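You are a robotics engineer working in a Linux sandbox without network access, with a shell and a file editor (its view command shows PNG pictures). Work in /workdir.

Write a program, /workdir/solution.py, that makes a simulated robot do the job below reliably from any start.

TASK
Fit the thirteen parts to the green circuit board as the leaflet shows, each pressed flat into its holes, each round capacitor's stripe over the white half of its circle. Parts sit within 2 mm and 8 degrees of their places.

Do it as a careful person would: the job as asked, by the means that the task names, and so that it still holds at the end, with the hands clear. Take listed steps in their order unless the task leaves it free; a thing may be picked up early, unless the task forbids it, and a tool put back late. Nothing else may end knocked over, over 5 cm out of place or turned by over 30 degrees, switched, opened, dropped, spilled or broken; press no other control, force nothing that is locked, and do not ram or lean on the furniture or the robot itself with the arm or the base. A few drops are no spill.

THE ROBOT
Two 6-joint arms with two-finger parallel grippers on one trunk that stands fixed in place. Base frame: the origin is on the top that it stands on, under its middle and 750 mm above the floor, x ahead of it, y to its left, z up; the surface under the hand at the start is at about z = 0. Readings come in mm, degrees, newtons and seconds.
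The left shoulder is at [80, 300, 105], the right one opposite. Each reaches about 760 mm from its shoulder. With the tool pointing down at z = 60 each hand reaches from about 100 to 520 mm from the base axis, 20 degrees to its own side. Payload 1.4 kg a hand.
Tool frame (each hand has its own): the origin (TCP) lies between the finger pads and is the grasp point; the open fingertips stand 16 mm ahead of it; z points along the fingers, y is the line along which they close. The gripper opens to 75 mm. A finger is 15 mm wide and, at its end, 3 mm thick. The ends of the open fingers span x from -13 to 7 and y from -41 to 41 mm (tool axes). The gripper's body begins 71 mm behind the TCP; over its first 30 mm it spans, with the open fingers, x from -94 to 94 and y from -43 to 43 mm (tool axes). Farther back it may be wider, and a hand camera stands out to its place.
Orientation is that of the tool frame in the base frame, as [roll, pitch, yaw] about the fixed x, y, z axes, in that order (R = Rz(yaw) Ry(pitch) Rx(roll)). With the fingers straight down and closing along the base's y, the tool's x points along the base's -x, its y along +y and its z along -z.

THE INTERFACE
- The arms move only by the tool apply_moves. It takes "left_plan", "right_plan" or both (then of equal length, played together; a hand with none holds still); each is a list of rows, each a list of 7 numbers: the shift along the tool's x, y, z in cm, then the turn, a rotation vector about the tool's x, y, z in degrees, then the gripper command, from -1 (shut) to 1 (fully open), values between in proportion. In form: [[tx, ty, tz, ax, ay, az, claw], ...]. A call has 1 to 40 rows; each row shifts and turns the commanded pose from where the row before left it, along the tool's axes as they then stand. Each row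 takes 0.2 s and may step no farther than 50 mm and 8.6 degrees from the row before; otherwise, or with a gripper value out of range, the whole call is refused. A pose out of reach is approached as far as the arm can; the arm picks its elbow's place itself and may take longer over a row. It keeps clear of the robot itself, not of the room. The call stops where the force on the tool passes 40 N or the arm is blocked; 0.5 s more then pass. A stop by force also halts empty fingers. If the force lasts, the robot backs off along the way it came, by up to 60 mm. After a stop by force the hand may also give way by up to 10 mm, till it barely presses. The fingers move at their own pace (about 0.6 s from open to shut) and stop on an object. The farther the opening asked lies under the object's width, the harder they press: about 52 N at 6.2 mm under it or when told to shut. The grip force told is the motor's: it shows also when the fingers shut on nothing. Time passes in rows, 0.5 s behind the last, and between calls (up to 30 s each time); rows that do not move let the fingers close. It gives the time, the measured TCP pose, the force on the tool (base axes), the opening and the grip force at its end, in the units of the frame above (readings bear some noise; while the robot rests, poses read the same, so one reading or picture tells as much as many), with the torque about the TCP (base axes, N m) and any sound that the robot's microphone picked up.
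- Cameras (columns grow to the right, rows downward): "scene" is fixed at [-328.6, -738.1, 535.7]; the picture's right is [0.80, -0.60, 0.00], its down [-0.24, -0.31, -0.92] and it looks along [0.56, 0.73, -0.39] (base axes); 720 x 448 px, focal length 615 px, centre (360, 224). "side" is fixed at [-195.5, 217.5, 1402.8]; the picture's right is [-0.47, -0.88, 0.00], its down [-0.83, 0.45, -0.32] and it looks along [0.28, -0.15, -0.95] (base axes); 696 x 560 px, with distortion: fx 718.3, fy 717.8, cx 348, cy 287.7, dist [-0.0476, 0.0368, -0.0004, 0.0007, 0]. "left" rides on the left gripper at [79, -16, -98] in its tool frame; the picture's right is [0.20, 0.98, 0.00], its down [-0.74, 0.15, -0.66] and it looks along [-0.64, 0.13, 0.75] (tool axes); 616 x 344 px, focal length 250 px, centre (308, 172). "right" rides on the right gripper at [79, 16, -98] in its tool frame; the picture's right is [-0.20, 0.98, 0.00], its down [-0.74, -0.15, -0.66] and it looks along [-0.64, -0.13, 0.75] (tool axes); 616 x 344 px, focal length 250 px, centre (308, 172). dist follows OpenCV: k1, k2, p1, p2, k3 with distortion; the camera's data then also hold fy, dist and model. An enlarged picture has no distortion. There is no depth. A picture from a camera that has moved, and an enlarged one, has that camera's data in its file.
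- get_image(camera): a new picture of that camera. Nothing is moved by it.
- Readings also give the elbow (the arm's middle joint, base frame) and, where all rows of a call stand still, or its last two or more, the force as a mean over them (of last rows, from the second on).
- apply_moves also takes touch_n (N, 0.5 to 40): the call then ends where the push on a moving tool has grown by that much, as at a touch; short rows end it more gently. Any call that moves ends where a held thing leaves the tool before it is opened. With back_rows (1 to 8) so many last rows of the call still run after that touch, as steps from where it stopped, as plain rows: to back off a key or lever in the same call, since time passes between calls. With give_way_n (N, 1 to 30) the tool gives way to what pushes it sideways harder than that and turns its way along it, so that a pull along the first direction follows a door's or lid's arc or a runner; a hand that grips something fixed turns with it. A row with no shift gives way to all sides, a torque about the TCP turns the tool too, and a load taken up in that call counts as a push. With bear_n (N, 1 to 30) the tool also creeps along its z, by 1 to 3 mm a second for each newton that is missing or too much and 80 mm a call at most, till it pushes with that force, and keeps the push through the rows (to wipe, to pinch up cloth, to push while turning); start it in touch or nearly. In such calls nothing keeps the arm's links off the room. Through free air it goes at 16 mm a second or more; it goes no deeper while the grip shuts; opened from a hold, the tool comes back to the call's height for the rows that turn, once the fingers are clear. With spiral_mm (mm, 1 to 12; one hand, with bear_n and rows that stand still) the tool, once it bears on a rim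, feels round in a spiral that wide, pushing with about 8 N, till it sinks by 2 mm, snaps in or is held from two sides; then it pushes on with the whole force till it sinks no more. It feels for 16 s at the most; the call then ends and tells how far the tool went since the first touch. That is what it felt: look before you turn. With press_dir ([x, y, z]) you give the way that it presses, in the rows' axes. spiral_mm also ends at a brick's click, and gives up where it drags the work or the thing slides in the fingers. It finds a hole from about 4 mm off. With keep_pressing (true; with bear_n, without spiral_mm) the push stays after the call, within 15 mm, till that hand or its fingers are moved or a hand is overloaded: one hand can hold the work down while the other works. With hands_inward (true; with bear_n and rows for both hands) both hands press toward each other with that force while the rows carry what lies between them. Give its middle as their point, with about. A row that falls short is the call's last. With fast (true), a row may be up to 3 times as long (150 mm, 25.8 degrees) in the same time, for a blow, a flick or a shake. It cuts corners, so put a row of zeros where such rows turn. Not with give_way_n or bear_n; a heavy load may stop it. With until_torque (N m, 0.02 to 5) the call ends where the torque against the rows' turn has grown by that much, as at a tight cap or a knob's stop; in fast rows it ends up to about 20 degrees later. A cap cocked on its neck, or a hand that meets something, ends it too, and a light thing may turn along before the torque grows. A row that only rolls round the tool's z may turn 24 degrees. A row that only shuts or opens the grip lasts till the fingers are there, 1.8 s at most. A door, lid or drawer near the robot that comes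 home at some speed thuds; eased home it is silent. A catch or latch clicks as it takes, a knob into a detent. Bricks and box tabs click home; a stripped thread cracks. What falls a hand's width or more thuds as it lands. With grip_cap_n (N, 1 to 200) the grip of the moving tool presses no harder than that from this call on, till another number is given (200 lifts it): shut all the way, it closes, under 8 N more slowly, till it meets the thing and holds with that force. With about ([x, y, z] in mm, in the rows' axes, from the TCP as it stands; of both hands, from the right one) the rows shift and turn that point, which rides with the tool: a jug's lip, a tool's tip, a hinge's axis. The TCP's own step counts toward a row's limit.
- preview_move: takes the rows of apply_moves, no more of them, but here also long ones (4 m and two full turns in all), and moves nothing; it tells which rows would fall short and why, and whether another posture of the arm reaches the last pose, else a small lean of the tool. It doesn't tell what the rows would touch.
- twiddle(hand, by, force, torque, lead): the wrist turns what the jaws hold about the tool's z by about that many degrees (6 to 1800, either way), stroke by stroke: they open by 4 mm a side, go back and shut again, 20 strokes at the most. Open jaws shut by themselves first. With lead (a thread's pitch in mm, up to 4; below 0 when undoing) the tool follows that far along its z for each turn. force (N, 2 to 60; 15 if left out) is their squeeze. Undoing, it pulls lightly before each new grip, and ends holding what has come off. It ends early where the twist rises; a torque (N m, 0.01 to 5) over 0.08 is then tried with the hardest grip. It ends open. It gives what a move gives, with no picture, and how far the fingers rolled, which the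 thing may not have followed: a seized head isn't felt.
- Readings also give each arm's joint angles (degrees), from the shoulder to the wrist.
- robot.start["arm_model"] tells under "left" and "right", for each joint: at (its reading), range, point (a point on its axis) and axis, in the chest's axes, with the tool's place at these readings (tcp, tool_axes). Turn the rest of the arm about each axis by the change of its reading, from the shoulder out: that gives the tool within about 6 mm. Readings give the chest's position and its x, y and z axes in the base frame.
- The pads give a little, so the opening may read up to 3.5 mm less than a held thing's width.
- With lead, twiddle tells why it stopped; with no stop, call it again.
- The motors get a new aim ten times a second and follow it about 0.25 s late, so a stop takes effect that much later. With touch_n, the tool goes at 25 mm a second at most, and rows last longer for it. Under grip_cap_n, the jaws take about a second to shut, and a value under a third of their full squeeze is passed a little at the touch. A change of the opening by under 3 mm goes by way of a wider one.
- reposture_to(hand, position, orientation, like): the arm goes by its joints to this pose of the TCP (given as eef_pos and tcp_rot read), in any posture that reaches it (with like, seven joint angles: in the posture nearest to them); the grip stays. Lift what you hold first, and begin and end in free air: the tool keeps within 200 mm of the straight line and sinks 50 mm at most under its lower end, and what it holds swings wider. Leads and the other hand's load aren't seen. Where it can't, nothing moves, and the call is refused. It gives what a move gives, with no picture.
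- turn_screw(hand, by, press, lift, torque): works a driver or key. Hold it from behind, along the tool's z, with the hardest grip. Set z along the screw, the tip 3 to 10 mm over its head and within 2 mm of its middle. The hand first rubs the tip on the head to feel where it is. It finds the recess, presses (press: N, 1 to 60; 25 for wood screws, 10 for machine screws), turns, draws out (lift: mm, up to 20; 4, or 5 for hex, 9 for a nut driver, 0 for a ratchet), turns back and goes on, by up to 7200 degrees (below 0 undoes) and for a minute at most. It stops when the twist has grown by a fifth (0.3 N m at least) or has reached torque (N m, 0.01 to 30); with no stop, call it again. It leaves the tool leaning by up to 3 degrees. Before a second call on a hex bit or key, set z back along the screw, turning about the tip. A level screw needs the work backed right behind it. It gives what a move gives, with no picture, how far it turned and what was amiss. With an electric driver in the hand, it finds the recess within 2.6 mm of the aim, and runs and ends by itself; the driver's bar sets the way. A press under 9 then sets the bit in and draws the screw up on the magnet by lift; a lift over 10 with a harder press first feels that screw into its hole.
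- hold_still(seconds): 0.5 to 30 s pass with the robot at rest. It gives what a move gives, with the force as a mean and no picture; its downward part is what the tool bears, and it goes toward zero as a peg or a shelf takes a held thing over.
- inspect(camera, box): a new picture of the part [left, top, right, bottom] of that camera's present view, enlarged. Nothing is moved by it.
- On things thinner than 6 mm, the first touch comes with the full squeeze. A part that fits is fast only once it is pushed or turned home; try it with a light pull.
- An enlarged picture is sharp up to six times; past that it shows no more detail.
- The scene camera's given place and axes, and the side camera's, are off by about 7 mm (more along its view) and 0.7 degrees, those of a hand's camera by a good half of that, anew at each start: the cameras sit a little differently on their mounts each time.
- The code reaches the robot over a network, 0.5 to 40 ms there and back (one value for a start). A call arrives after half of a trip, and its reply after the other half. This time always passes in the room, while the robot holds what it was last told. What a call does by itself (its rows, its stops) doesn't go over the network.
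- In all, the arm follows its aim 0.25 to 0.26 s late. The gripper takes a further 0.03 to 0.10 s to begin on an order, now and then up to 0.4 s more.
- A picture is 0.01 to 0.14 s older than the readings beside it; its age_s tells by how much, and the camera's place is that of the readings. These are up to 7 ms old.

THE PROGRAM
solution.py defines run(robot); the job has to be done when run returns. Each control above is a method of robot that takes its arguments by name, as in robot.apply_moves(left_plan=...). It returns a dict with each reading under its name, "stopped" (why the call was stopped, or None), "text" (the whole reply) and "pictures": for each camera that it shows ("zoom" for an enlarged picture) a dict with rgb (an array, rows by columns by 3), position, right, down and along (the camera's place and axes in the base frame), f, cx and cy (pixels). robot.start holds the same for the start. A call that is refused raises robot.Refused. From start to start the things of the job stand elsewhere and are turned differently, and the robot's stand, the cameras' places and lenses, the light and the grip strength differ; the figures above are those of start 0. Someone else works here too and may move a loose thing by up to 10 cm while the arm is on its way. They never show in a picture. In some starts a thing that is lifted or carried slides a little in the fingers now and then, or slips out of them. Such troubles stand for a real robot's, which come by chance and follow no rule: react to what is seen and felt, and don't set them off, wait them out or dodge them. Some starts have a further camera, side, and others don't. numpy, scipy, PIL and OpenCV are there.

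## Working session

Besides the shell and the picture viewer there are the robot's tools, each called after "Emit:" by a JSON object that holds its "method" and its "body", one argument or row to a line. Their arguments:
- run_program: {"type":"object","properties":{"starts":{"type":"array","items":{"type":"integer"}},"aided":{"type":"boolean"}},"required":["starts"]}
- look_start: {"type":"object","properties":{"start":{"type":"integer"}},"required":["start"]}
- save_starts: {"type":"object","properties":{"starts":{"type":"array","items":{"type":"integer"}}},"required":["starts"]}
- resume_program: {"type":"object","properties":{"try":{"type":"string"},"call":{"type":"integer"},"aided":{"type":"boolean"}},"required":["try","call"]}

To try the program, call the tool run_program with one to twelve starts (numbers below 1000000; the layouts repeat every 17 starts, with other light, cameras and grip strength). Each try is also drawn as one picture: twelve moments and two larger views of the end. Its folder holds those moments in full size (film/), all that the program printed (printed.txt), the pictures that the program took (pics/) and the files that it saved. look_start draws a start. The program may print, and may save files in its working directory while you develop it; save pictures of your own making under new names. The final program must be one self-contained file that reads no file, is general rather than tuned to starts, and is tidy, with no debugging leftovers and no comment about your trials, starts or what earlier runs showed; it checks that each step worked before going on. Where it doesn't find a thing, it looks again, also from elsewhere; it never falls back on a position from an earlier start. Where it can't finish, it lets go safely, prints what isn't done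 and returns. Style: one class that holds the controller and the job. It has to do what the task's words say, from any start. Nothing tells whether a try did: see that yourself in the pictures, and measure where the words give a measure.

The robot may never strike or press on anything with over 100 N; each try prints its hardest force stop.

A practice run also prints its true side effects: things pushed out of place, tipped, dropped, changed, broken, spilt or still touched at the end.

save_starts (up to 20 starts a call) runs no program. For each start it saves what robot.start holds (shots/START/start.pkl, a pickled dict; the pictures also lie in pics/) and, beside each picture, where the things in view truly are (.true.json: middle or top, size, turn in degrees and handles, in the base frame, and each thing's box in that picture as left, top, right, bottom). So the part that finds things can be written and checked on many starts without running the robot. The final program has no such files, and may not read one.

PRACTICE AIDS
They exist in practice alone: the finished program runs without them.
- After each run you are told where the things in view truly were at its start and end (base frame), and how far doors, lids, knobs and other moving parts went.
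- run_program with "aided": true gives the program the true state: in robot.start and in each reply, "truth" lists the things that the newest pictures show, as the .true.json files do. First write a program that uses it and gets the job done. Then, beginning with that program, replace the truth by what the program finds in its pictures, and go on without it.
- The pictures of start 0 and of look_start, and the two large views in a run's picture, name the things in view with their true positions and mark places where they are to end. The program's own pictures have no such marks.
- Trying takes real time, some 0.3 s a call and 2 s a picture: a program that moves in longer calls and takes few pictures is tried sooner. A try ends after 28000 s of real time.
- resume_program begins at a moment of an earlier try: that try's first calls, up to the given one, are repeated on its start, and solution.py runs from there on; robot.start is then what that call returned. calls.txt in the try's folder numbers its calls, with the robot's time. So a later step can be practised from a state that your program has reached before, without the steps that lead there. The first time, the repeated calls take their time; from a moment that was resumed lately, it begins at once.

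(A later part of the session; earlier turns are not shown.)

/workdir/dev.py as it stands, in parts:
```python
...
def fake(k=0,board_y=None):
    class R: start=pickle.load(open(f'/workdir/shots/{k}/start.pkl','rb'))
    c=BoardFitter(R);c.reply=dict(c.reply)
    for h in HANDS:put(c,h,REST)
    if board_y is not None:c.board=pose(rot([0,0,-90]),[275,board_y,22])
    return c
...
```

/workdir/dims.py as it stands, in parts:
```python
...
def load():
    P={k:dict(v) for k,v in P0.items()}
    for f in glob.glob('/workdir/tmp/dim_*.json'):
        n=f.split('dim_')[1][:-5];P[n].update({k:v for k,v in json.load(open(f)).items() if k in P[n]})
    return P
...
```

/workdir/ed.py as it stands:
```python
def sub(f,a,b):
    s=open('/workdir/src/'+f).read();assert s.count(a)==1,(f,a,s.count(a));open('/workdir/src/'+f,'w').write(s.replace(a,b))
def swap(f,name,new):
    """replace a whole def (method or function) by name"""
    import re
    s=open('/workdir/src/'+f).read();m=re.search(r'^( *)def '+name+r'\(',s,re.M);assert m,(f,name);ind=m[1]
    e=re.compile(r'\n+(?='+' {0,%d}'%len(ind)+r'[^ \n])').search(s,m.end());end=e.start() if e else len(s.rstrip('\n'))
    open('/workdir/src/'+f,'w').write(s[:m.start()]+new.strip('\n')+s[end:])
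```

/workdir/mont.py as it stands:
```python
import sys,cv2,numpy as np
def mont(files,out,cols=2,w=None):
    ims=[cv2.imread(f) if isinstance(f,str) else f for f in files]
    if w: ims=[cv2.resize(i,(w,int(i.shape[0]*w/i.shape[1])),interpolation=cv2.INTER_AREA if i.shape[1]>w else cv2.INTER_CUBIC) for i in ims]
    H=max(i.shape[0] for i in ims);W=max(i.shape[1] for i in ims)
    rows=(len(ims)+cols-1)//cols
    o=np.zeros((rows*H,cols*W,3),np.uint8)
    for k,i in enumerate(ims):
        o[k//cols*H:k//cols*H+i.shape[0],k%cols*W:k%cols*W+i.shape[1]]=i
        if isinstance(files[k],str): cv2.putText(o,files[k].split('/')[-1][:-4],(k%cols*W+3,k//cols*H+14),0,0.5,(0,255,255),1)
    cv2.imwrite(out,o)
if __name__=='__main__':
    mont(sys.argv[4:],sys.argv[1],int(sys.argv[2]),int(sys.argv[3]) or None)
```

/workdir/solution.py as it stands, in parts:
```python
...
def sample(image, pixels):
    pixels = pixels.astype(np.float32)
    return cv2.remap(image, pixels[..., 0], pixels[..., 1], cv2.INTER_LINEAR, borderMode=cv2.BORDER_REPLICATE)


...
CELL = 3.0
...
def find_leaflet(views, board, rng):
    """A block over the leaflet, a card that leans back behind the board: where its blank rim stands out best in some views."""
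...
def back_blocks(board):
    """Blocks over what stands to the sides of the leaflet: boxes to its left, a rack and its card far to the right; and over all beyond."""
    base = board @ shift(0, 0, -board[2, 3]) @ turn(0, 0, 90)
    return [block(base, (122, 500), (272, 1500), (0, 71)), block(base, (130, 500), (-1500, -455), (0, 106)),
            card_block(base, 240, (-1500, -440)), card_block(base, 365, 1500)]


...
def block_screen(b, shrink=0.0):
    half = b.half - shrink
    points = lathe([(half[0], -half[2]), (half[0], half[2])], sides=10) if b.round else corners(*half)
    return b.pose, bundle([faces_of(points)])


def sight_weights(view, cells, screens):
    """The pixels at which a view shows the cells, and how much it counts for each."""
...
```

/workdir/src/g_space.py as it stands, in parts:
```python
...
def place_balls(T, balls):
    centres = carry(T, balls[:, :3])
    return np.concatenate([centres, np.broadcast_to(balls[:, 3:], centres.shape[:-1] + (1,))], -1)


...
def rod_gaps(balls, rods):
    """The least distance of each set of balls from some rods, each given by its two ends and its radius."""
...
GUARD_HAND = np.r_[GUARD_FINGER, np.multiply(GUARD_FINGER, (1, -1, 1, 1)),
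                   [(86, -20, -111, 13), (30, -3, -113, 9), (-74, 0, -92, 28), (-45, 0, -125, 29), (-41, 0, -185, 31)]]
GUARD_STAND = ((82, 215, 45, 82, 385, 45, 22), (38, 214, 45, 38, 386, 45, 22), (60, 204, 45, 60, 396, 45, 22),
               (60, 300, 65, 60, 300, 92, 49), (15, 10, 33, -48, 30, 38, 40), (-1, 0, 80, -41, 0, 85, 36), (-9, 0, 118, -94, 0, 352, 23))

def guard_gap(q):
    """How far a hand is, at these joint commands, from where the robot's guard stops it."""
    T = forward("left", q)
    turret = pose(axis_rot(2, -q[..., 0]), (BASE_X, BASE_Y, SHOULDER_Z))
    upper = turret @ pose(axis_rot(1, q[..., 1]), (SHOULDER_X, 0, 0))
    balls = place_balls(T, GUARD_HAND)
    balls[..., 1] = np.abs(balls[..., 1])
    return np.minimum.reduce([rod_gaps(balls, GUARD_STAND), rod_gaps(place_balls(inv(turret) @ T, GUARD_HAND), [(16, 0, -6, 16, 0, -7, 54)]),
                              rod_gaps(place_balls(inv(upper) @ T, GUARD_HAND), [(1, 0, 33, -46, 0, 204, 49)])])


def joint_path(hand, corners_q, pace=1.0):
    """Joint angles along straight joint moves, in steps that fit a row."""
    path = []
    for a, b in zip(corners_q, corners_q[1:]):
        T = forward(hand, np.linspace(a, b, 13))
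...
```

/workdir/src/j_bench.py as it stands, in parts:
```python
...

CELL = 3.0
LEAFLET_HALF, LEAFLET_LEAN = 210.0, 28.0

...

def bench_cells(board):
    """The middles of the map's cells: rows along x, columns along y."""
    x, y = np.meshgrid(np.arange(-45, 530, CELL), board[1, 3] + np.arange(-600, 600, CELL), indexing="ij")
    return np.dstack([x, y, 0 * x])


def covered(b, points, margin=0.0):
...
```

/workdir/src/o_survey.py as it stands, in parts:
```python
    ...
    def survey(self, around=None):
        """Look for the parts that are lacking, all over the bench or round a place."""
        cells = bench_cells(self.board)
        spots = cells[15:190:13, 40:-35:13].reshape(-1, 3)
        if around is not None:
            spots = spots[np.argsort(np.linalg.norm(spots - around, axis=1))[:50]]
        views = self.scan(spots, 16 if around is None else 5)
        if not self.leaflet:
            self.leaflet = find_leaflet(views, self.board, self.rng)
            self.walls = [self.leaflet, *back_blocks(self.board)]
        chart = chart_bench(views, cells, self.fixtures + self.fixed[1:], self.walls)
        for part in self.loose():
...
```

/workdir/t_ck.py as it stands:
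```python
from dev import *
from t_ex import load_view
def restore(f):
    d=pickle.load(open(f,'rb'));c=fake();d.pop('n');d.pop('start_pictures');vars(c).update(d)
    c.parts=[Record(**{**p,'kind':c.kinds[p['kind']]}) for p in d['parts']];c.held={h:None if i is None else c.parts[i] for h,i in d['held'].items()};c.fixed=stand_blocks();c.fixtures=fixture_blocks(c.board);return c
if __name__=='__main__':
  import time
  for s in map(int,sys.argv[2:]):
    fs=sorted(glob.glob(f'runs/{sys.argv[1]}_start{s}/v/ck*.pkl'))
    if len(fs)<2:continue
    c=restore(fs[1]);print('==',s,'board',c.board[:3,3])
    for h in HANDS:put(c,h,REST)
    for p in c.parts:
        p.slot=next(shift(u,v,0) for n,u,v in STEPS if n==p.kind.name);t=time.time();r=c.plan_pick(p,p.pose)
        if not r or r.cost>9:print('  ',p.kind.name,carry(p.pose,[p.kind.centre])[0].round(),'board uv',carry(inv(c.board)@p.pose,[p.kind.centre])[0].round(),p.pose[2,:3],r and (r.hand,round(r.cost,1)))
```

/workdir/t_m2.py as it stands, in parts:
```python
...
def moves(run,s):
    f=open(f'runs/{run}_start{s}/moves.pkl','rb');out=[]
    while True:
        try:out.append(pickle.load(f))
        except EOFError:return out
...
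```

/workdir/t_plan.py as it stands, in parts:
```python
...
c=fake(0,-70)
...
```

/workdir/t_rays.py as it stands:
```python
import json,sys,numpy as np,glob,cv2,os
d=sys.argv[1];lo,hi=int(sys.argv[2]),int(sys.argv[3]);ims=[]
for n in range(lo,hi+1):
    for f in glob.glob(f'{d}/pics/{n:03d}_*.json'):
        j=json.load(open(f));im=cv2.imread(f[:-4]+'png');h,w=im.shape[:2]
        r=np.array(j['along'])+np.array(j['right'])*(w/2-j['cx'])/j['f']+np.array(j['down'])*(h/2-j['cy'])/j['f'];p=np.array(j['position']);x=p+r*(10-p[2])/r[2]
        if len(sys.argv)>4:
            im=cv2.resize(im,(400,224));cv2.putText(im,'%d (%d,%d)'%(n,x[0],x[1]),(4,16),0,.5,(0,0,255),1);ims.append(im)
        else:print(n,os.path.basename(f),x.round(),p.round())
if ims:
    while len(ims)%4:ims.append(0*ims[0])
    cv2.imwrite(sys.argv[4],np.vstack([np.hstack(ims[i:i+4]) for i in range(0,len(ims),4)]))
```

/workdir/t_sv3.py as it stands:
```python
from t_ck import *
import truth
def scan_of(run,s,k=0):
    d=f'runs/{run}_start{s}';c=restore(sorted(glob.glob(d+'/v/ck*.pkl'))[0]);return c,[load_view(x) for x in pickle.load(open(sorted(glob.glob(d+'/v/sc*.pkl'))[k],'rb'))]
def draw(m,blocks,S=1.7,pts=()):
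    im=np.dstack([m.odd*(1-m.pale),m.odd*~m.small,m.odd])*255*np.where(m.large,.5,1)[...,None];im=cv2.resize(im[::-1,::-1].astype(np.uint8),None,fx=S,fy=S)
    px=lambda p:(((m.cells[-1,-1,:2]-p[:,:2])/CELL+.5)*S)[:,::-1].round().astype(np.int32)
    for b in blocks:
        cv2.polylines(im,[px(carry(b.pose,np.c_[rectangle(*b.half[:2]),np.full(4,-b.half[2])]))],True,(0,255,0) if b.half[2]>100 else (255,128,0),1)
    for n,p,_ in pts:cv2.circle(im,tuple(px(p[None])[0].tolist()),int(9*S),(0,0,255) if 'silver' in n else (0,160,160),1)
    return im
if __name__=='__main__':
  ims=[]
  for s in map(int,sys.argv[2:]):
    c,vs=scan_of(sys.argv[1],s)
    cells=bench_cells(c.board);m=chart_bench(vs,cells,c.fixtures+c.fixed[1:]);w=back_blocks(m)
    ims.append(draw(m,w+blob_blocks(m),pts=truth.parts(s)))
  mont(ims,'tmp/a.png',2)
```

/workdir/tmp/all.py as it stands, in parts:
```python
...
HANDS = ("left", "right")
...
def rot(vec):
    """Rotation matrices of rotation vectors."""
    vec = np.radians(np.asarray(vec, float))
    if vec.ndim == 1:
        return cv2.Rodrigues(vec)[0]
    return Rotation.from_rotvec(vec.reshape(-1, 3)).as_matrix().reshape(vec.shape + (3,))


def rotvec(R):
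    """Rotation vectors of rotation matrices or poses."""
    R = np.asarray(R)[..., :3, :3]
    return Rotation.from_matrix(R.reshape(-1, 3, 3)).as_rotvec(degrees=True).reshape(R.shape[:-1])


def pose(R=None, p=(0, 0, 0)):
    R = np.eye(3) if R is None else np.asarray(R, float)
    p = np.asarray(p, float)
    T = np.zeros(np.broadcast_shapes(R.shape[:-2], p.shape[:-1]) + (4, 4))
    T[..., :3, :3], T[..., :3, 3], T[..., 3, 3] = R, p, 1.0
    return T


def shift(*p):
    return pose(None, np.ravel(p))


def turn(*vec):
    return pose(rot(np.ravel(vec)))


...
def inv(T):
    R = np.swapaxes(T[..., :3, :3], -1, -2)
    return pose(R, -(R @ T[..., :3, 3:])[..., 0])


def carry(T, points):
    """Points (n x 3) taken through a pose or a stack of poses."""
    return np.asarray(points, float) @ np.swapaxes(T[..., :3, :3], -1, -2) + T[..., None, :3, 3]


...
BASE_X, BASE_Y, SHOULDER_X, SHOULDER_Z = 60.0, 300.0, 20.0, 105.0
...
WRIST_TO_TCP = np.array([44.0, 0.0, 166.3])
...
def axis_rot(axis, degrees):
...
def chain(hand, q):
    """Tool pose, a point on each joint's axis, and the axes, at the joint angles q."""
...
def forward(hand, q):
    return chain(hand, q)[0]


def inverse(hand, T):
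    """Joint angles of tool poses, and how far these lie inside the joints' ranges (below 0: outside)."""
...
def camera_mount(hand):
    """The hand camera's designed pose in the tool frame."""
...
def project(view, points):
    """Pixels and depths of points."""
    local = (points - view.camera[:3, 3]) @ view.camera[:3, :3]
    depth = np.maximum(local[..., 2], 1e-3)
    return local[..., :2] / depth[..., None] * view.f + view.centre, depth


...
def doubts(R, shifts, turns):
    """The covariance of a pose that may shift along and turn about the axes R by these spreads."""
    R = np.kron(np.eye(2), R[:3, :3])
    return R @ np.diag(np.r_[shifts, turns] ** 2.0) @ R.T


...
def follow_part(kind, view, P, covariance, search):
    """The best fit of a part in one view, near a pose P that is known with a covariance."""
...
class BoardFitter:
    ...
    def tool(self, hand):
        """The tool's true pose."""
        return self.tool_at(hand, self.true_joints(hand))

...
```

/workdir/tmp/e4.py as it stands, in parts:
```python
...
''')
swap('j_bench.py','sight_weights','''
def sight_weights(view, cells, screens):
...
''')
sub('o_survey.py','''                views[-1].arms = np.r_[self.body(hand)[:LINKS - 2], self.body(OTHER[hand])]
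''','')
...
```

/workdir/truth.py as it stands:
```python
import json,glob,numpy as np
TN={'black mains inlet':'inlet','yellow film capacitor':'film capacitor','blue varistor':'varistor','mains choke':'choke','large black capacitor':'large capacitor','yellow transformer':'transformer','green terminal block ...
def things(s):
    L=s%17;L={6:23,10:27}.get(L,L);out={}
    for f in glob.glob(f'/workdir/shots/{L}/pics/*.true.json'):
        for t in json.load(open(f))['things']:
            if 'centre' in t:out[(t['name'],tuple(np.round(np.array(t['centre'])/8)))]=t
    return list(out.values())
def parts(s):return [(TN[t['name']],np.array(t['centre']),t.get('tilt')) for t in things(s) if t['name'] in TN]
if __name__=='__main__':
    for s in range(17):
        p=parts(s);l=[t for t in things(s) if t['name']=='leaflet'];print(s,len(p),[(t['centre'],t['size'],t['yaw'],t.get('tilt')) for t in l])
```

View /tmp/a.png

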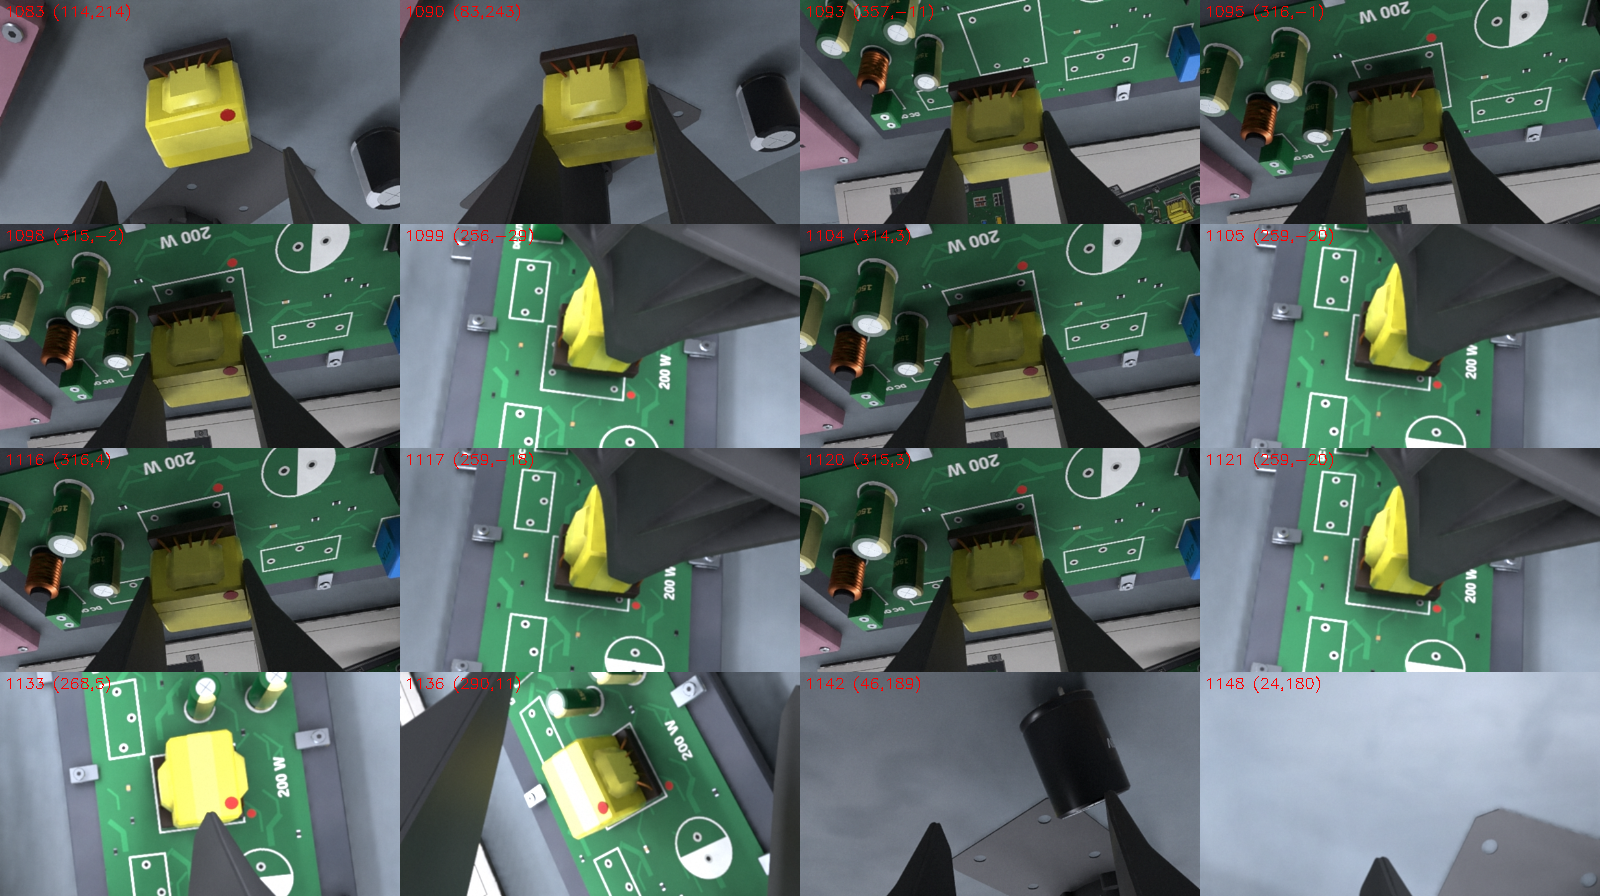

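```bash
cd /workdir; python3 t_rays.py runs/036_start250 1136 1225 /tmp/a.png; python3 t_rays.py runs/036_start250 1136 1160; sed -n 1068,1092p runs/036_start250/calls.txt; cat runs/036_start250/pics/1142_zoom.json
```

```text
1136 1136_zoom.json [290.  11.  10.] [147.  40. 209.]
1142 1142_zoom.json [ 46. 190.  10.] [-42.  80. 132.]
1148 1148_zoom.json [ 24. 180.  10.] [ 18. 128. 237.]
1151 1151_zoom.json [ 44. 181.  10.] [-54. 268. 172.]
1156 1156_right.json [154. 105.  10.] [138.  34. 329.]
1159 1159_right.json [158. 189.  10.] [ 35. 133. 311.]
1068 1400.2 s preview_move
1069 1404.8 s apply_moves
1070 1404.8 s preview_move
1071 1406.5 s apply_moves
1072 1406.5 s inspect
1073 1406.6 s preview_move
1074 1408.5 s apply_moves
1075 1408.5 s inspect
1076 1409.7 s preview_move
1077 1413.6 s apply_moves
1078 1414.0 s preview_move
1079 1421.2 s apply_moves
1080 1421.2 s inspect
1081 1423.2 s apply_moves
1082 1423.7 s preview_move
1083 1430.4 s apply_moves
1084 1430.5 s preview_move
1085 1434.6 s apply_moves
1086 1434.6 s inspect
1087 1434.7 s preview_move
1088 1438.6 s apply_moves
1089 1438.6 s inspect
1090 1439.2 s preview_move
1091 1444.8 s apply_moves
1092 1445.1 s preview_move
{"position": [-42.0, 79.7, 132.0], "right": [-0.7875, 0.6091, 0.0934], "down": [0.3642, 0.3377, 0.868], "along": [0.4972, 0.7176, -0.4878], "f": 701.5, "cx": 360.3, "cy": 312.6, "age_s": 0.096}
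```

View /tmp/a.png

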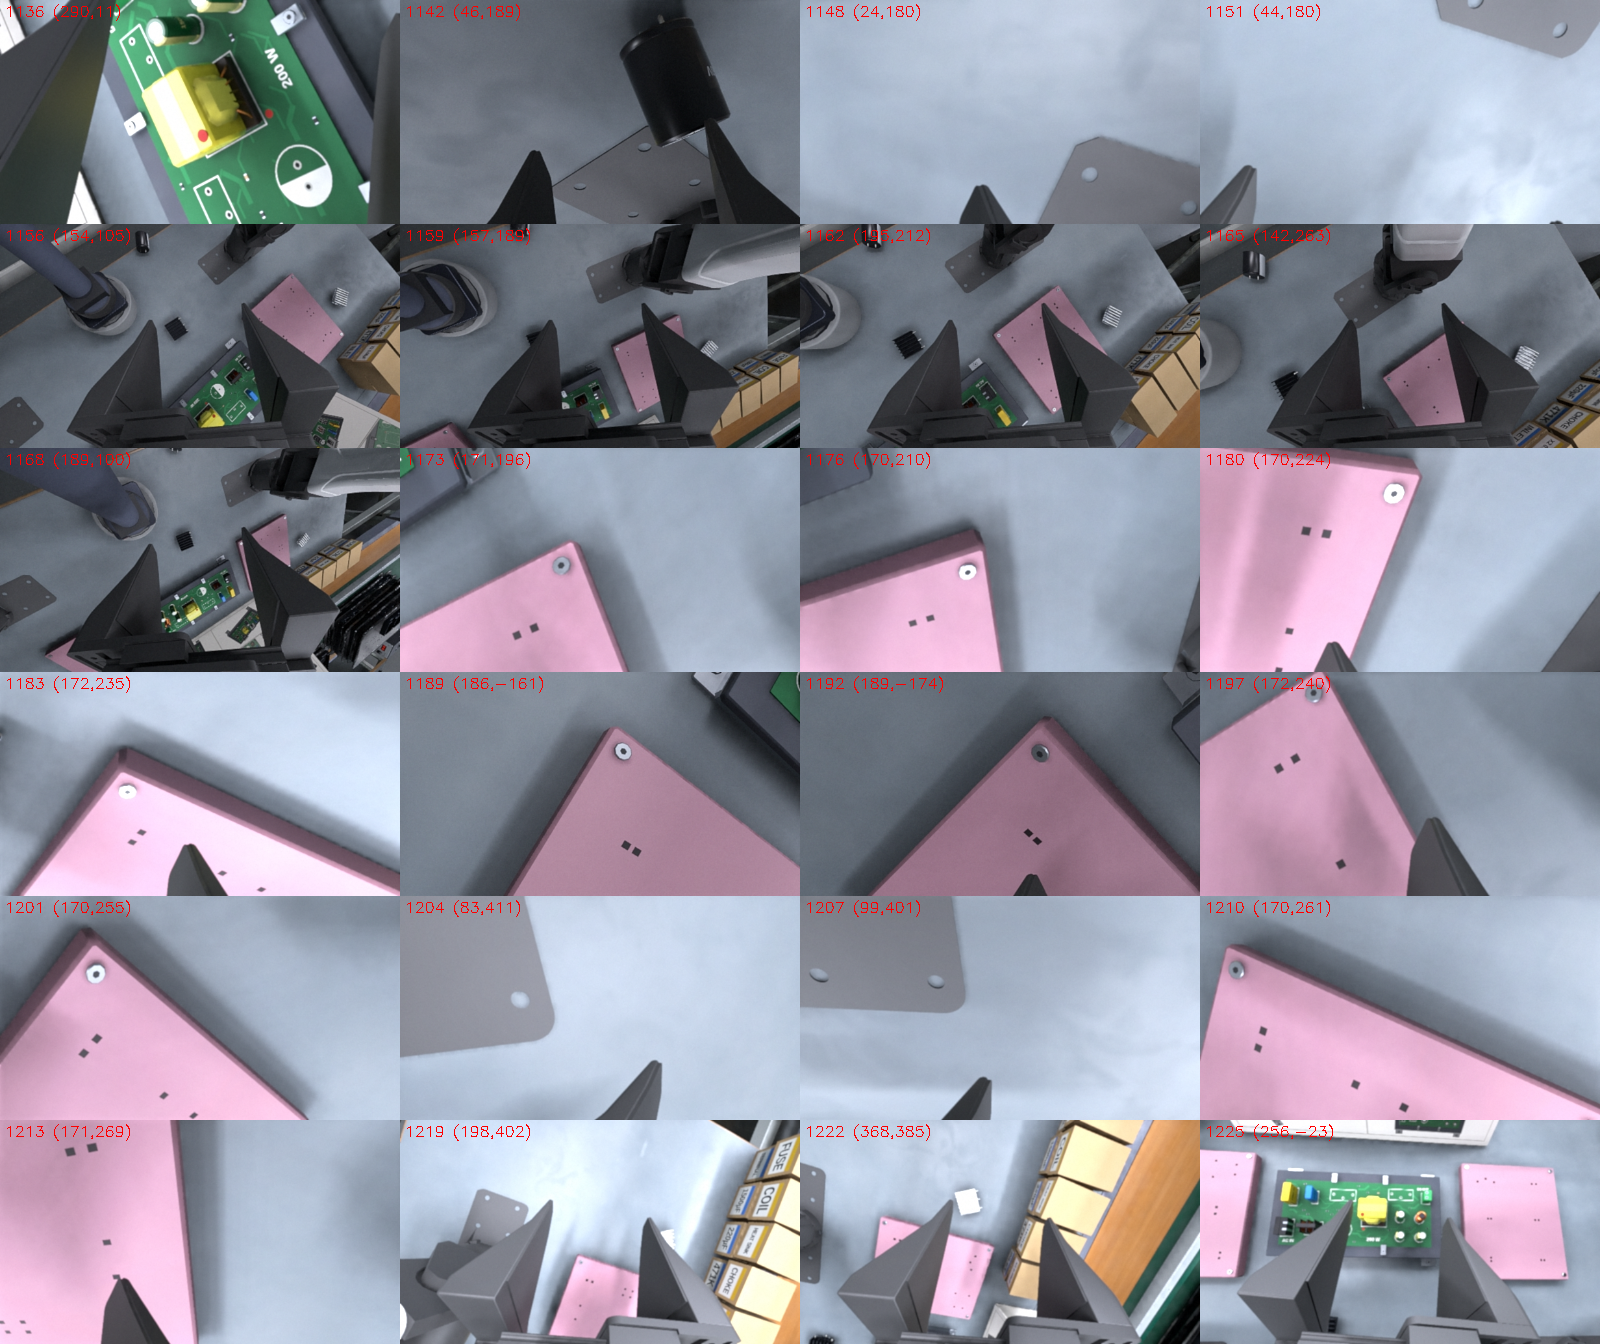

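View /workdir/runs/036_start250/pics/1142_zoom.png

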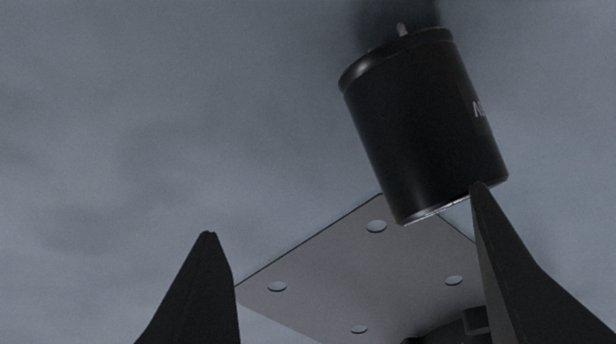

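```bash
cd /workdir; cat t_sv7.py; ls runs | tr '\n' ' '; cat t_hd2.py | head -40
```

```text
from t_ck import *
import truth
from t_sv3 import scan_of
def draw(m,blocks,S=1.7,pts=()):
    im=np.dstack([m.odd,m.odd*~m.small,m.odd])*255;im=cv2.resize(im[::-1,::-1].astype(np.uint8),None,fx=S,fy=S)
    px=lambda p:(((m.cells[-1,-1,:2]-p[:,:2])/CELL+.5)*S)[:,::-1].round().astype(np.int32)
    for b in blocks:
        cv2.polylines(im,[px(carry(b.pose,np.c_[rectangle(*b.half[:2]),np.full(4,-b.half[2])]))],True,(0,255,0) if b.half[2]>20 else (255,128,0),1)
    for n,p,_ in pts:cv2.circle(im,tuple(px(p[None])[0].tolist()),int(9*S),(0,0,255) if 'silver' in n else (0,160,160),1)
    return im
def remap(run,s):
    c,vs=scan_of(run,s);L=[find_leaflet(vs,c.board,c.rng)]+back_blocks(c.board)
    cells=bench_cells(c.board);m=chart_bench(vs,cells,c.fixtures+c.fixed[1:],L);return c,L,m
if __name__=='__main__':
  ims=[]
  for a in sys.argv[1:]:
    run,s=a.split(':');s=int(s);c,L,m=remap(run,s);w=L+blob_blocks(m)
    im=draw(m,w,pts=truth.parts(s))[:].copy();cv2.putText(im,'%d y=%.0f'%(s,c.board[1,3]),(300,125),0,.5,(0,0,255),2);ims.append(im)
  mont(ims,'tmp/a.png',2)
002_start1 003_start0 004_start0 005_start0 005_start1 006_start0 007_start0 007_start1 007_start2 008_start0 008_start1 008_start2 009_start0 010_start2 011_start0 011_start14 011_start23 011_start27 011_start3 011_start4 012_start0 012_start23 013_start0 013_start23 014_start0 015_start0 016_start0 017_start0 018_start0 019_start0 019_start4 020_start34 020_start35 020_start36 020_start37 020_start38 020_start39 020_start40 020_start41 020_start42 020_start43 021_start35 021_start38 021_start41 021_start42 022_start34 022_start35 022_start36 022_start37 022_start38 022_start39 022_start40 022_start41 025_start35 025_start36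 025_start37 025_start38 025_start39 025_start40 026_start0 026_start1 026_start2 026_start3 026_start4 026_start5 027_start51 027_start52 027_start53 027_start54 027_start55 027_start56 027_start57 027_start58 027_start59 027_start60 027_start61 027_start62 028_start108 028_start125 028_start142 028_start159 028_start63 028_start65 028_start66 028_start73 028_start74 028_start75 028_start77 028_start91 029_start175 029_start176 029_start177 029_start179 029_start181 029_start80 029_start81 029_start82 029_start83 029_start84 030_start81 031_start181 031_start80 032_start200 032_start201 032_start202 032_start203 032_start210 032_start211 033_start200 033_start211 034_start221 034_start222 034_start226 034_start227 034_start228 034_start230 034_start232 034_start233 034_start234 034_start235 034_start236 034_start237 035_start204 036_start240 036_start241 036_start242 036_start243 036_start244 036_start245 036_start246 036_start247 036_start248 036_start249 036_start250 036_start251 037_start244 from t_hd import *
def flat(c,p,P):
    k=p.kind;m=carry(P,[k.centre])[0]
    if floor_heights(c.fixtures,m)>0:return P
    r=k.rests[np.argmax(k.rests[:,2,:3]@P[2,:3])];Y=turn(0,0,rotvec(P@inv(r))[2])@r;Y[:2,3]+=m[:2]-carry(Y,[k.centre])[0][:2];return Y
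def simulate(c,p,n=6):
    for i in range(n):
        t=time.time();r=c.plan_pick(p,p.pose);at=carry(p.pose,[p.kind.centre])[0].round()
        if r and r.cost<HOPELESS:print('   pick at',at,r.hand,'%.1f'%r.cost,'lean %.0f'%np.degrees(np.arccos(-(p.pose@r.grasp)[2,2])),'%.0fs'%(time.time()-t),flush=True);return
        d=c.plan_drag(p)
        if r and (not d or r.cost<=HOPELESS+3*(d.cost+1)):print('   pick anyway',at,r.cost);return
        if not d:print('   NO PLAN at',at,r and r.cost,'%.0fs'%(time.time()-t),flush=True);return
        print('   drag at',at,'(pick %s)'%(r and round(r.cost,1)),d.hand,'%.1f'%d.cost,d.step.round(),'lever %.0f'%np.cross(d.touch-at,unit(d.step))[2],'tool z',d.start[:3,2],'%.0fs'%(time.time()-t),flush=True)
        P=shift(d.step)@p.pose;m=carry(P,[p.kind.centre])[0];P=shift(m)@turn(0,0,c.rng.normal()*8+3*np.cross(d.touch-at,unit(d.step))[2])@shift(-m)@P;P=flat(c,p,P);c.lay(p,P)
if __name__=='__main__':
  for i in map(int,sys.argv[1:]):
    if i<len(CASES):a=CASES[i];c,p=case(*a)
    else:
        a='81 film';c=ready('029',81);p=add(c,'film capacitor',(415,211),115,(1,0,0));p.slot=next(shift(u,v,0) for n,u,v in STEPS if n==p.kind.name)
    print('==',a,flush=True);simulate(c,p)
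```

```bash
cd /workdir; export OMP_NUM_THREADS=1; cat t_sv3.py | head -20; cat t_ck.py; cat > t_sv8.py <<'E'
from t_sv7 import *
import solution
def bc(board):
    x, y = np.meshgrid(np.arange(-210, 530, CELL), board[1, 3] + np.arange(-600, 600, CELL), indexing="ij")
    return np.dstack([x, y, 0 * x])
ims=[]
for a in sys.argv[1:]:
    run,s=a.split(':');s=int(s);c,vs=scan_of(run,s);cells=bc(c.board);L=[find_leaflet(vs,c.board,c.rng)]+back_blocks(c.board)
    screens=[block_screen(b) for b in c.fixtures+c.fixed[1:]+L]
    tot=np.zeros(cells.shape[:2]);acc=np.zeros(cells.shape)
    for v in vs:
        px,w=sight_weights(v,cells,screens);acc+=w[...,None]*np.dstack([sample(v.rgb[...,k].astype(np.float32),px) for k in range(3)]);tot+=w
    im=(acc/(tot[...,None]+1e-3)).astype(np.uint8)[::-1,::-1,::-1];im=cv2.resize(im,None,fx=2,fy=2)
    for x in (0,-50,-100,-150):r=int((cells[-1,0,0]-x)/CELL*2+1);cv2.line(im,(0,r),(20,r),(0,0,255));cv2.putText(im,str(x),(22,r),0,.4,(0,0,255))
    cv2.putText(im,'%d x=%.0f'%(s,c.board[0,3]),(300,25),0,.5,(0,0,255),2);ims.append(im)
mont(ims,'tmp/a.png',2)
E
python3 t_sv8.py 034:221 034:222 034:226 034:227 034:228 034:230
```

```text
from t_ck import *
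import truth
def scan_of(run,s,k=0):
    d=f'runs/{run}_start{s}';c=restore(sorted(glob.glob(d+'/v/ck*.pkl'))[0]);return c,[load_view(x) for x in pickle.load(open(sorted(glob.glob(d+'/v/sc*.pkl'))[k],'rb'))]
def draw(m,blocks,S=1.7,pts=()):
    im=np.dstack([m.odd*(1-m.pale),m.odd*~m.small,m.odd])*255*np.where(m.large,.5,1)[...,None];im=cv2.resize(im[::-1,::-1].astype(np.uint8),None,fx=S,fy=S)
    px=lambda p:(((m.cells[-1,-1,:2]-p[:,:2])/CELL+.5)*S)[:,::-1].round().astype(np.int32)
    for b in blocks:
        cv2.polylines(im,[px(carry(b.pose,np.c_[rectangle(*b.half[:2]),np.full(4,-b.half[2])]))],True,(0,255,0) if b.half[2]>100 else (255,128,0),1)
    for n,p,_ in pts:cv2.circle(im,tuple(px(p[None])[0].tolist()),int(9*S),(0,0,255) if 'silver' in n else (0,160,160),1)
    return im
if __name__=='__main__':
  ims=[]
  for s in map(int,sys.argv[2:]):
    c,vs=scan_of(sys.argv[1],s)
    cells=bench_cells(c.board);m=chart_bench(vs,cells,c.fixtures+c.fixed[1:]);w=back_blocks(m)
    ims.append(draw(m,w+blob_blocks(m),pts=truth.parts(s)))
  mont(ims,'tmp/a.png',2)
from dev import *
from t_ex import load_view
def restore(f):
    d=pickle.load(open(f,'rb'));c=fake();d.pop('n');d.pop('start_pictures');vars(c).update(d)
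    c.parts=[Record(**{**p,'kind':c.kinds[p['kind']]}) for p in d['parts']];c.held={h:None if i is None else c.parts[i] for h,i in d['held'].items()};c.fixed=stand_blocks();c.fixtures=fixture_blocks(c.board);return c
if __name__=='__main__':
  import time
  for s in map(int,sys.argv[2:]):
    fs=sorted(glob.glob(f'runs/{sys.argv[1]}_start{s}/v/ck*.pkl'))
    if len(fs)<2:continue
    c=restore(fs[1]);print('==',s,'board',c.board[:3,3])
    for h in HANDS:put(c,h,REST)
    for p in c.parts:
        p.slot=next(shift(u,v,0) for n,u,v in STEPS if n==p.kind.name);t=time.time();r=c.plan_pick(p,p.pose)
        if not r or r.cost>9:print('  ',p.kind.name,carry(p.pose,[p.kind.centre])[0].round(),'board uv',carry(inv(c.board)@p.pose,[p.kind.centre])[0].round(),p.pose[2,:3],r and (r.hand,round(r.cost,1)))
```

View /workdir/tmp/a.png

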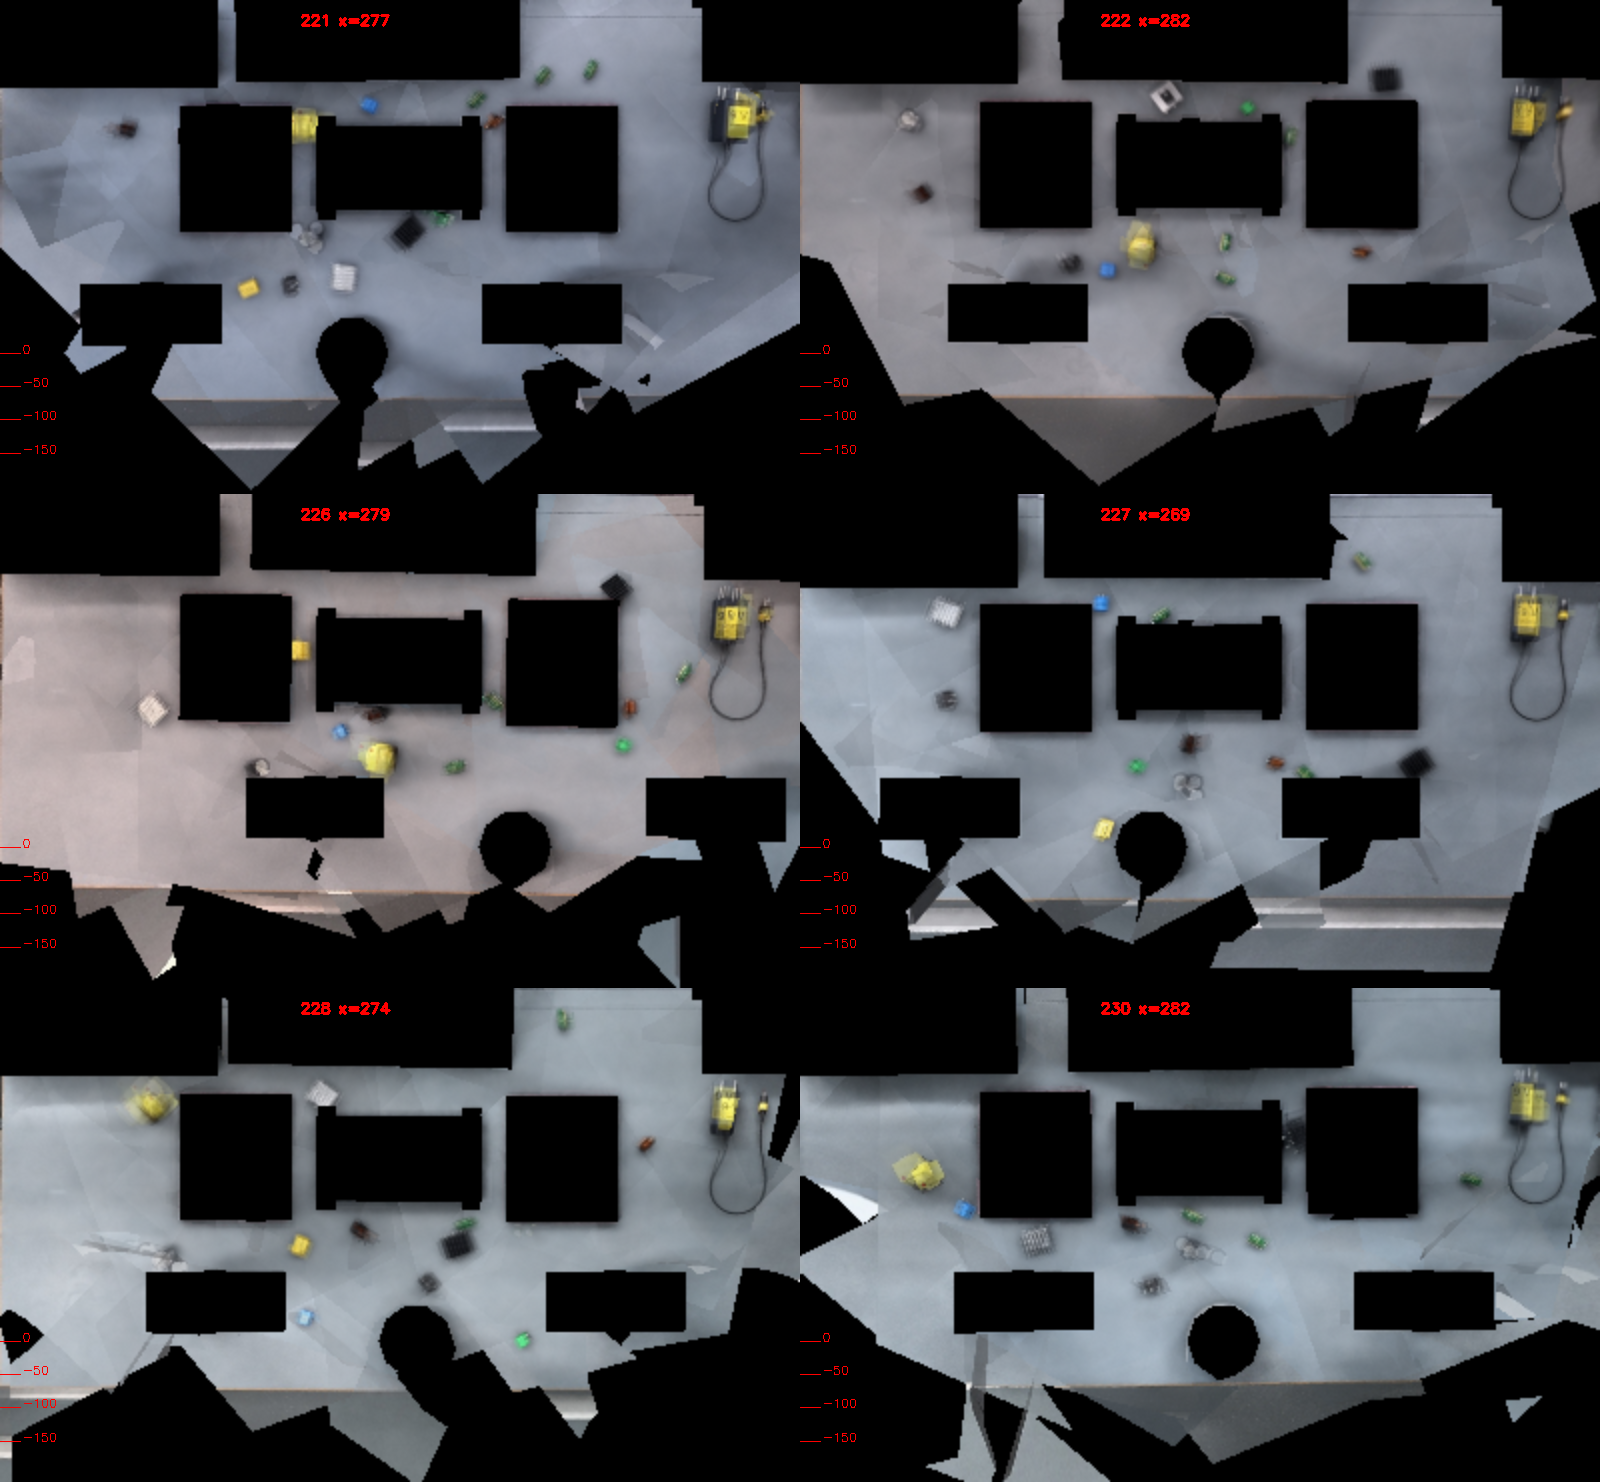

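```bash
cd /workdir; export OMP_NUM_THREADS=1; cat > t_250.py <<'E'
from dev import *
import json
c=fake();k=c.kinds['large capacitor']
def view(n,hand):
    j=json.load(open(f'runs/036_start250/pics/{n}_zoom.json'));rgb=cv2.imread(f'runs/036_start250/pics/{n}_zoom.png')[:,:,::-1].copy()
    cam=pose(rot(rotvec(np.stack([j[a] for a in('right','down','along')],1))),j['position'])
    v=Record(rgb=rgb,f=j['f'],centre=np.array([j['cx'],j['cy']])-.5,tones=None,hand=hand,white=np.ones(3),doubt=1e-3,camera=cam,screens=[],balls=np.zeros((0,4)));v.tool=cam@inv(camera_mount(hand));return v
for h in HANDS:
    v=view(1142,h);print(h,'tool',v.tool[:3,3],'z',v.tool[:3,2],'y',v.tool[:3,1],inverse(h,v.tool))
v=view(1142,'right')
for w in(44,50,55):
    tips=carry(v.tool,[[-3,w/2,16],[-3,-w/2,16]]);print(w,tips,project(v,tips)[0])
print('rests',k.rests[:,2,:3],k.rests[:,2,3],k.size)
# fit capacitor free
best=[]
for a in range(0,360,30):
  for r in k.rests:
    P=turn(0,0,a)@r
    ray=v.camera[:3,:3]@np.r_[(np.array([425,128])-v.centre)/v.f,1];m=carry(P,[k.centre])[0];x=v.camera[:3,3]+ray*(m[2]-v.camera[2,3])/ray[2];P=shift(x-m)@P
    f=follow_part(k,v,P,doubts(np.eye(4),(4,4,2),(10,10,10)),6)
    if f:best.append((f.support+.2*f.colour,carry(f.pose,[k.centre])[0].round(),f.pose[:3,2].round(2)))
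for b in sorted(best,key=lambda b:-b[0])[:5]:print(b)
E
python3 t_250.py
```

```text
left tool [ 20.06 169.29  67.02] z [ 0.14  0.32 -0.94] y [-0.65  0.74  0.16] (array([100.61, -17.94, 133.14,  84.68,  94.29, 141.  ]), np.float64(-23.003116591641913))
right tool [ 19.48 169.74  67.09] z [ 0.14  0.32 -0.94] y [-0.89  0.45  0.02] (array([95.58, 37.42, 67.7 , 56.87, 99.57, 30.99]), np.float64(31.130123337251533))
44 [[  3.29 187.24  53.64]
 [ 42.59 167.48  52.6 ]] [[474.36 234.77]
 [259.46 270.79]]
50 [[  0.61 188.59  53.71]
 [ 45.27 166.13  52.53]] [[489.68 232.2 ]
 [245.45 273.14]]
55 [[ -1.62 189.71  53.77]
 [ 47.5  165.01  52.47]] [[502.51 230.05]
 [233.83 275.09]]
rests [[ 1.    0.    0.  ]
 [ 0.87  0.5  -0.  ]
 [ 0.87 -0.5  -0.  ]
 [ 0.55  0.    0.83]
 [ 0.5   0.87 -0.  ]
 [ 0.5  -0.87 -0.  ]
 [ 0.45  0.26  0.85]
 [ 0.45 -0.26  0.85]
 [ 0.22  0.38  0.9 ]
 [ 0.22 -0.38  0.9 ]
 [ 0.    1.    0.  ]
 [ 0.    0.36  0.93]
 [ 0.    0.   -1.  ]
 [ 0.   -0.36  0.93]
 [ 0.   -1.    0.  ]
 [-0.22  0.38  0.9 ]
 [-0.22 -0.38  0.9 ]
 [-0.45  0.26  0.85]
 [-0.45 -0.26  0.85]
 [-0.5   0.87 -0.  ]
 [-0.5  -0.87 -0.  ]
 [-0.55  0.    0.83]
 [-0.87  0.5  -0.  ]
 [-0.87 -0.5  -0.  ]
 [-1.    0.    0.  ]
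 [ 0.    0.    1.  ]
 [ 0.    0.    1.  ]
 [ 0.    0.    1.  ]
 [ 0.    0.    1.  ]
 [ 0.    0.    1.  ]] [12.07 12.07 12.07  6.68 12.07 12.07  6.26  6.26  5.32  5.32 12.07  4.38 32.    4.38 12.07  5.32  5.32  6.26  6.26 12.07 12.07  6.68 12.07 12.07 12.07  4.7   4.7   4.7   4.7   0.  ] [25. 25. 32.]
(np.float64(0.7302603629993163), array([  8., 183.,  25.]), array([0.05, 0.59, 0.81]))
(np.float64(0.7258096981433574), array([  8., 183.,  25.]), array([0.05, 0.59, 0.81]))
(np.float64(0.7072713671324249), array([  8., 182.,  26.]), array([0.05, 0.59, 0.8 ]))
(np.float64(0.7048802314907291), array([  9., 183.,  24.]), array([0.04, 0.57, 0.82]))
(np.float64(0.6978818844055239), array([  8., 183.,  25.]), array([0.05, 0.59, 0.81]))
```

```bash
cd /workdir; export OMP_NUM_THREADS=1; cat > t_rad.py <<'E'
from dev import *
for d in sorted(glob.glob('runs/034_*')+glob.glob('runs/03[23]_*')):
    f=open(d+'/moves.pkl','rb');R=[]
    try:
        while 1:
            m=pickle.load(f);q=np.r_[[m['q0']],np.array(m['commands']).reshape(-1,6)];T,p,a=chain('left',q)
            r=((p[:,4]-p[:,0])*axis_rot(2,-q[:,0])[:,:,0]).sum(1);R.append((m['n'],r.min(),r[-1],T[-1,2,3]))
    except EOFError:pass
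    R=np.array(R);k=R[:,1]<45;print(d,len(R),k.sum(),[tuple(int(x) for x in r) for r in R[k][:8]])
E
python3 t_rad.py
```

```text
runs/032_start200 366 5 [(97, 31, 31, 219), (100, 31, 169, 125), (141, 11, 11, 238), (145, 11, 269, 178), (341, 25, 244, 120)]
runs/032_start201 152 2 [(133, 42, 42, 193), (136, 42, 116, 148)]
runs/032_start202 267 0 []
runs/032_start203 219 0 []
runs/032_start210 367 5 [(55, 40, 40, 224), (58, 40, 174, 158), (98, 35, 35, 334), (101, 35, 132, 199), (657, -115, 206, 126)]
runs/032_start211 263 6 [(27, 23, 23, 219), (30, 23, 114, 412), (80, 30, 30, 357), (83, 30, 129, 184), (95, 35, 35, 234), (98, 35, 90, 228)]
runs/033_start200 260 1 [(68, 42, 134, 150)]
runs/033_start211 235 4 [(24, 27, 27, 205), (27, 27, 116, 124), (98, 22, 22, 203), (101, 22, 222, 202)]
runs/034_start221 677 2 [(33, 44, 44, 226), (36, 44, 118, 344)]
runs/034_start222 729 0 []
runs/034_start226 852 2 [(1239, -196, 296, 114), (1240, 0, 270, 178)]
runs/034_start227 689 3 [(151, 25, 25, 229), (155, 25, 273, 177), (1236, 22, 277, 177)]
runs/034_start228 1522 4 [(101, 43, 43, 233), (1960, 26, 131, 137), (2048, -61, 95, 163), (3976, -38, 329, 165)]
runs/034_start230 602 2 [(74, 32, 32, 238), (78, 32, 267, 173)]
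runs/034_start232 873 3 [(139, 42, 42, 202), (143, 42, 272, 174), (1555, 40, 63, 126)]
runs/034_start233 634 4 [(15, 17, 17, 317), (18, 17, 130, 395), (106, 31, 31, 274), (109, 31, 45, 173)]
runs/034_start234 743 2 [(138, 39, 39, 235), (141, 39, 253, 145)]
runs/034_start235 680 2 [(99, 30, 30, 229), (102, 30, 69, 173)]
runs/034_start236 651 5 [(61, 31, 31, 254), (64, 31, 62, 298), (126, 27, 27, 233), (129, 27, 50, 212), (1145, -121, 247, 126)]
runs/034_start237 675 0 []
```

```bash
cd /workdir; export OMP_NUM_THREADS=1; python3 - <<'E'
from ed import *
swap('g_space.py','guard_gap','''
def guard_gap(q):
    """How far a hand is, at these joint commands, from where the robot's guard stops it.

    The wrist must also keep off the turret's axis, where a pose no longer tells the joints' angles.
    """
    T = forward("left", q)
    turret = pose(axis_rot(2, -q[..., 0]), (BASE_X, BASE_Y, SHOULDER_Z))
    upper = turret @ pose(axis_rot(1, q[..., 1]), (SHOULDER_X, 0, 0))
    balls, on_turret = place_balls(T, GUARD_HAND), inv(turret) @ T
    balls[..., 1] = np.abs(balls[..., 1])
    return np.minimum.reduce([rod_gaps(balls, GUARD_STAND), rod_gaps(place_balls(on_turret, GUARD_HAND), [(16, 0, -6, 16, 0, -7, 54)]),
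                              rod_gaps(place_balls(inv(upper) @ T, GUARD_HAND), [(1, 0, 33, -46, 0, 204, 49)]),
                              carry(on_turret, [-WRIST_TO_TCP])[..., 0, 0] - 25])
''')
swap('j_bench.py','bench_cells','''
def bench_cells(board):
    """The middles of the map's cells, from the bench's near edge on: rows along x, columns along y."""
    x, y = np.meshgrid(np.arange(board[0, 3] - BENCH_EDGE, 530, CELL), board[1, 3] + np.arange(-600, 600, CELL), indexing="ij")
    return np.dstack([x, y, 0 * x])
''')
sub('j_bench.py','CELL = 3.0\n','CELL, BENCH_EDGE = 3.0, 340.0\n')
sub('o_survey.py','cells[15:190:13, 40:-35:13]','cells[9:195:13, 40:-35:13]')
E
python3 build.py x_dev.py; python3 t_sv7.py 034:221 034:222 034:226 034:227 034:228 034:230 034:232 034:233
```

```text
3096 lines
```

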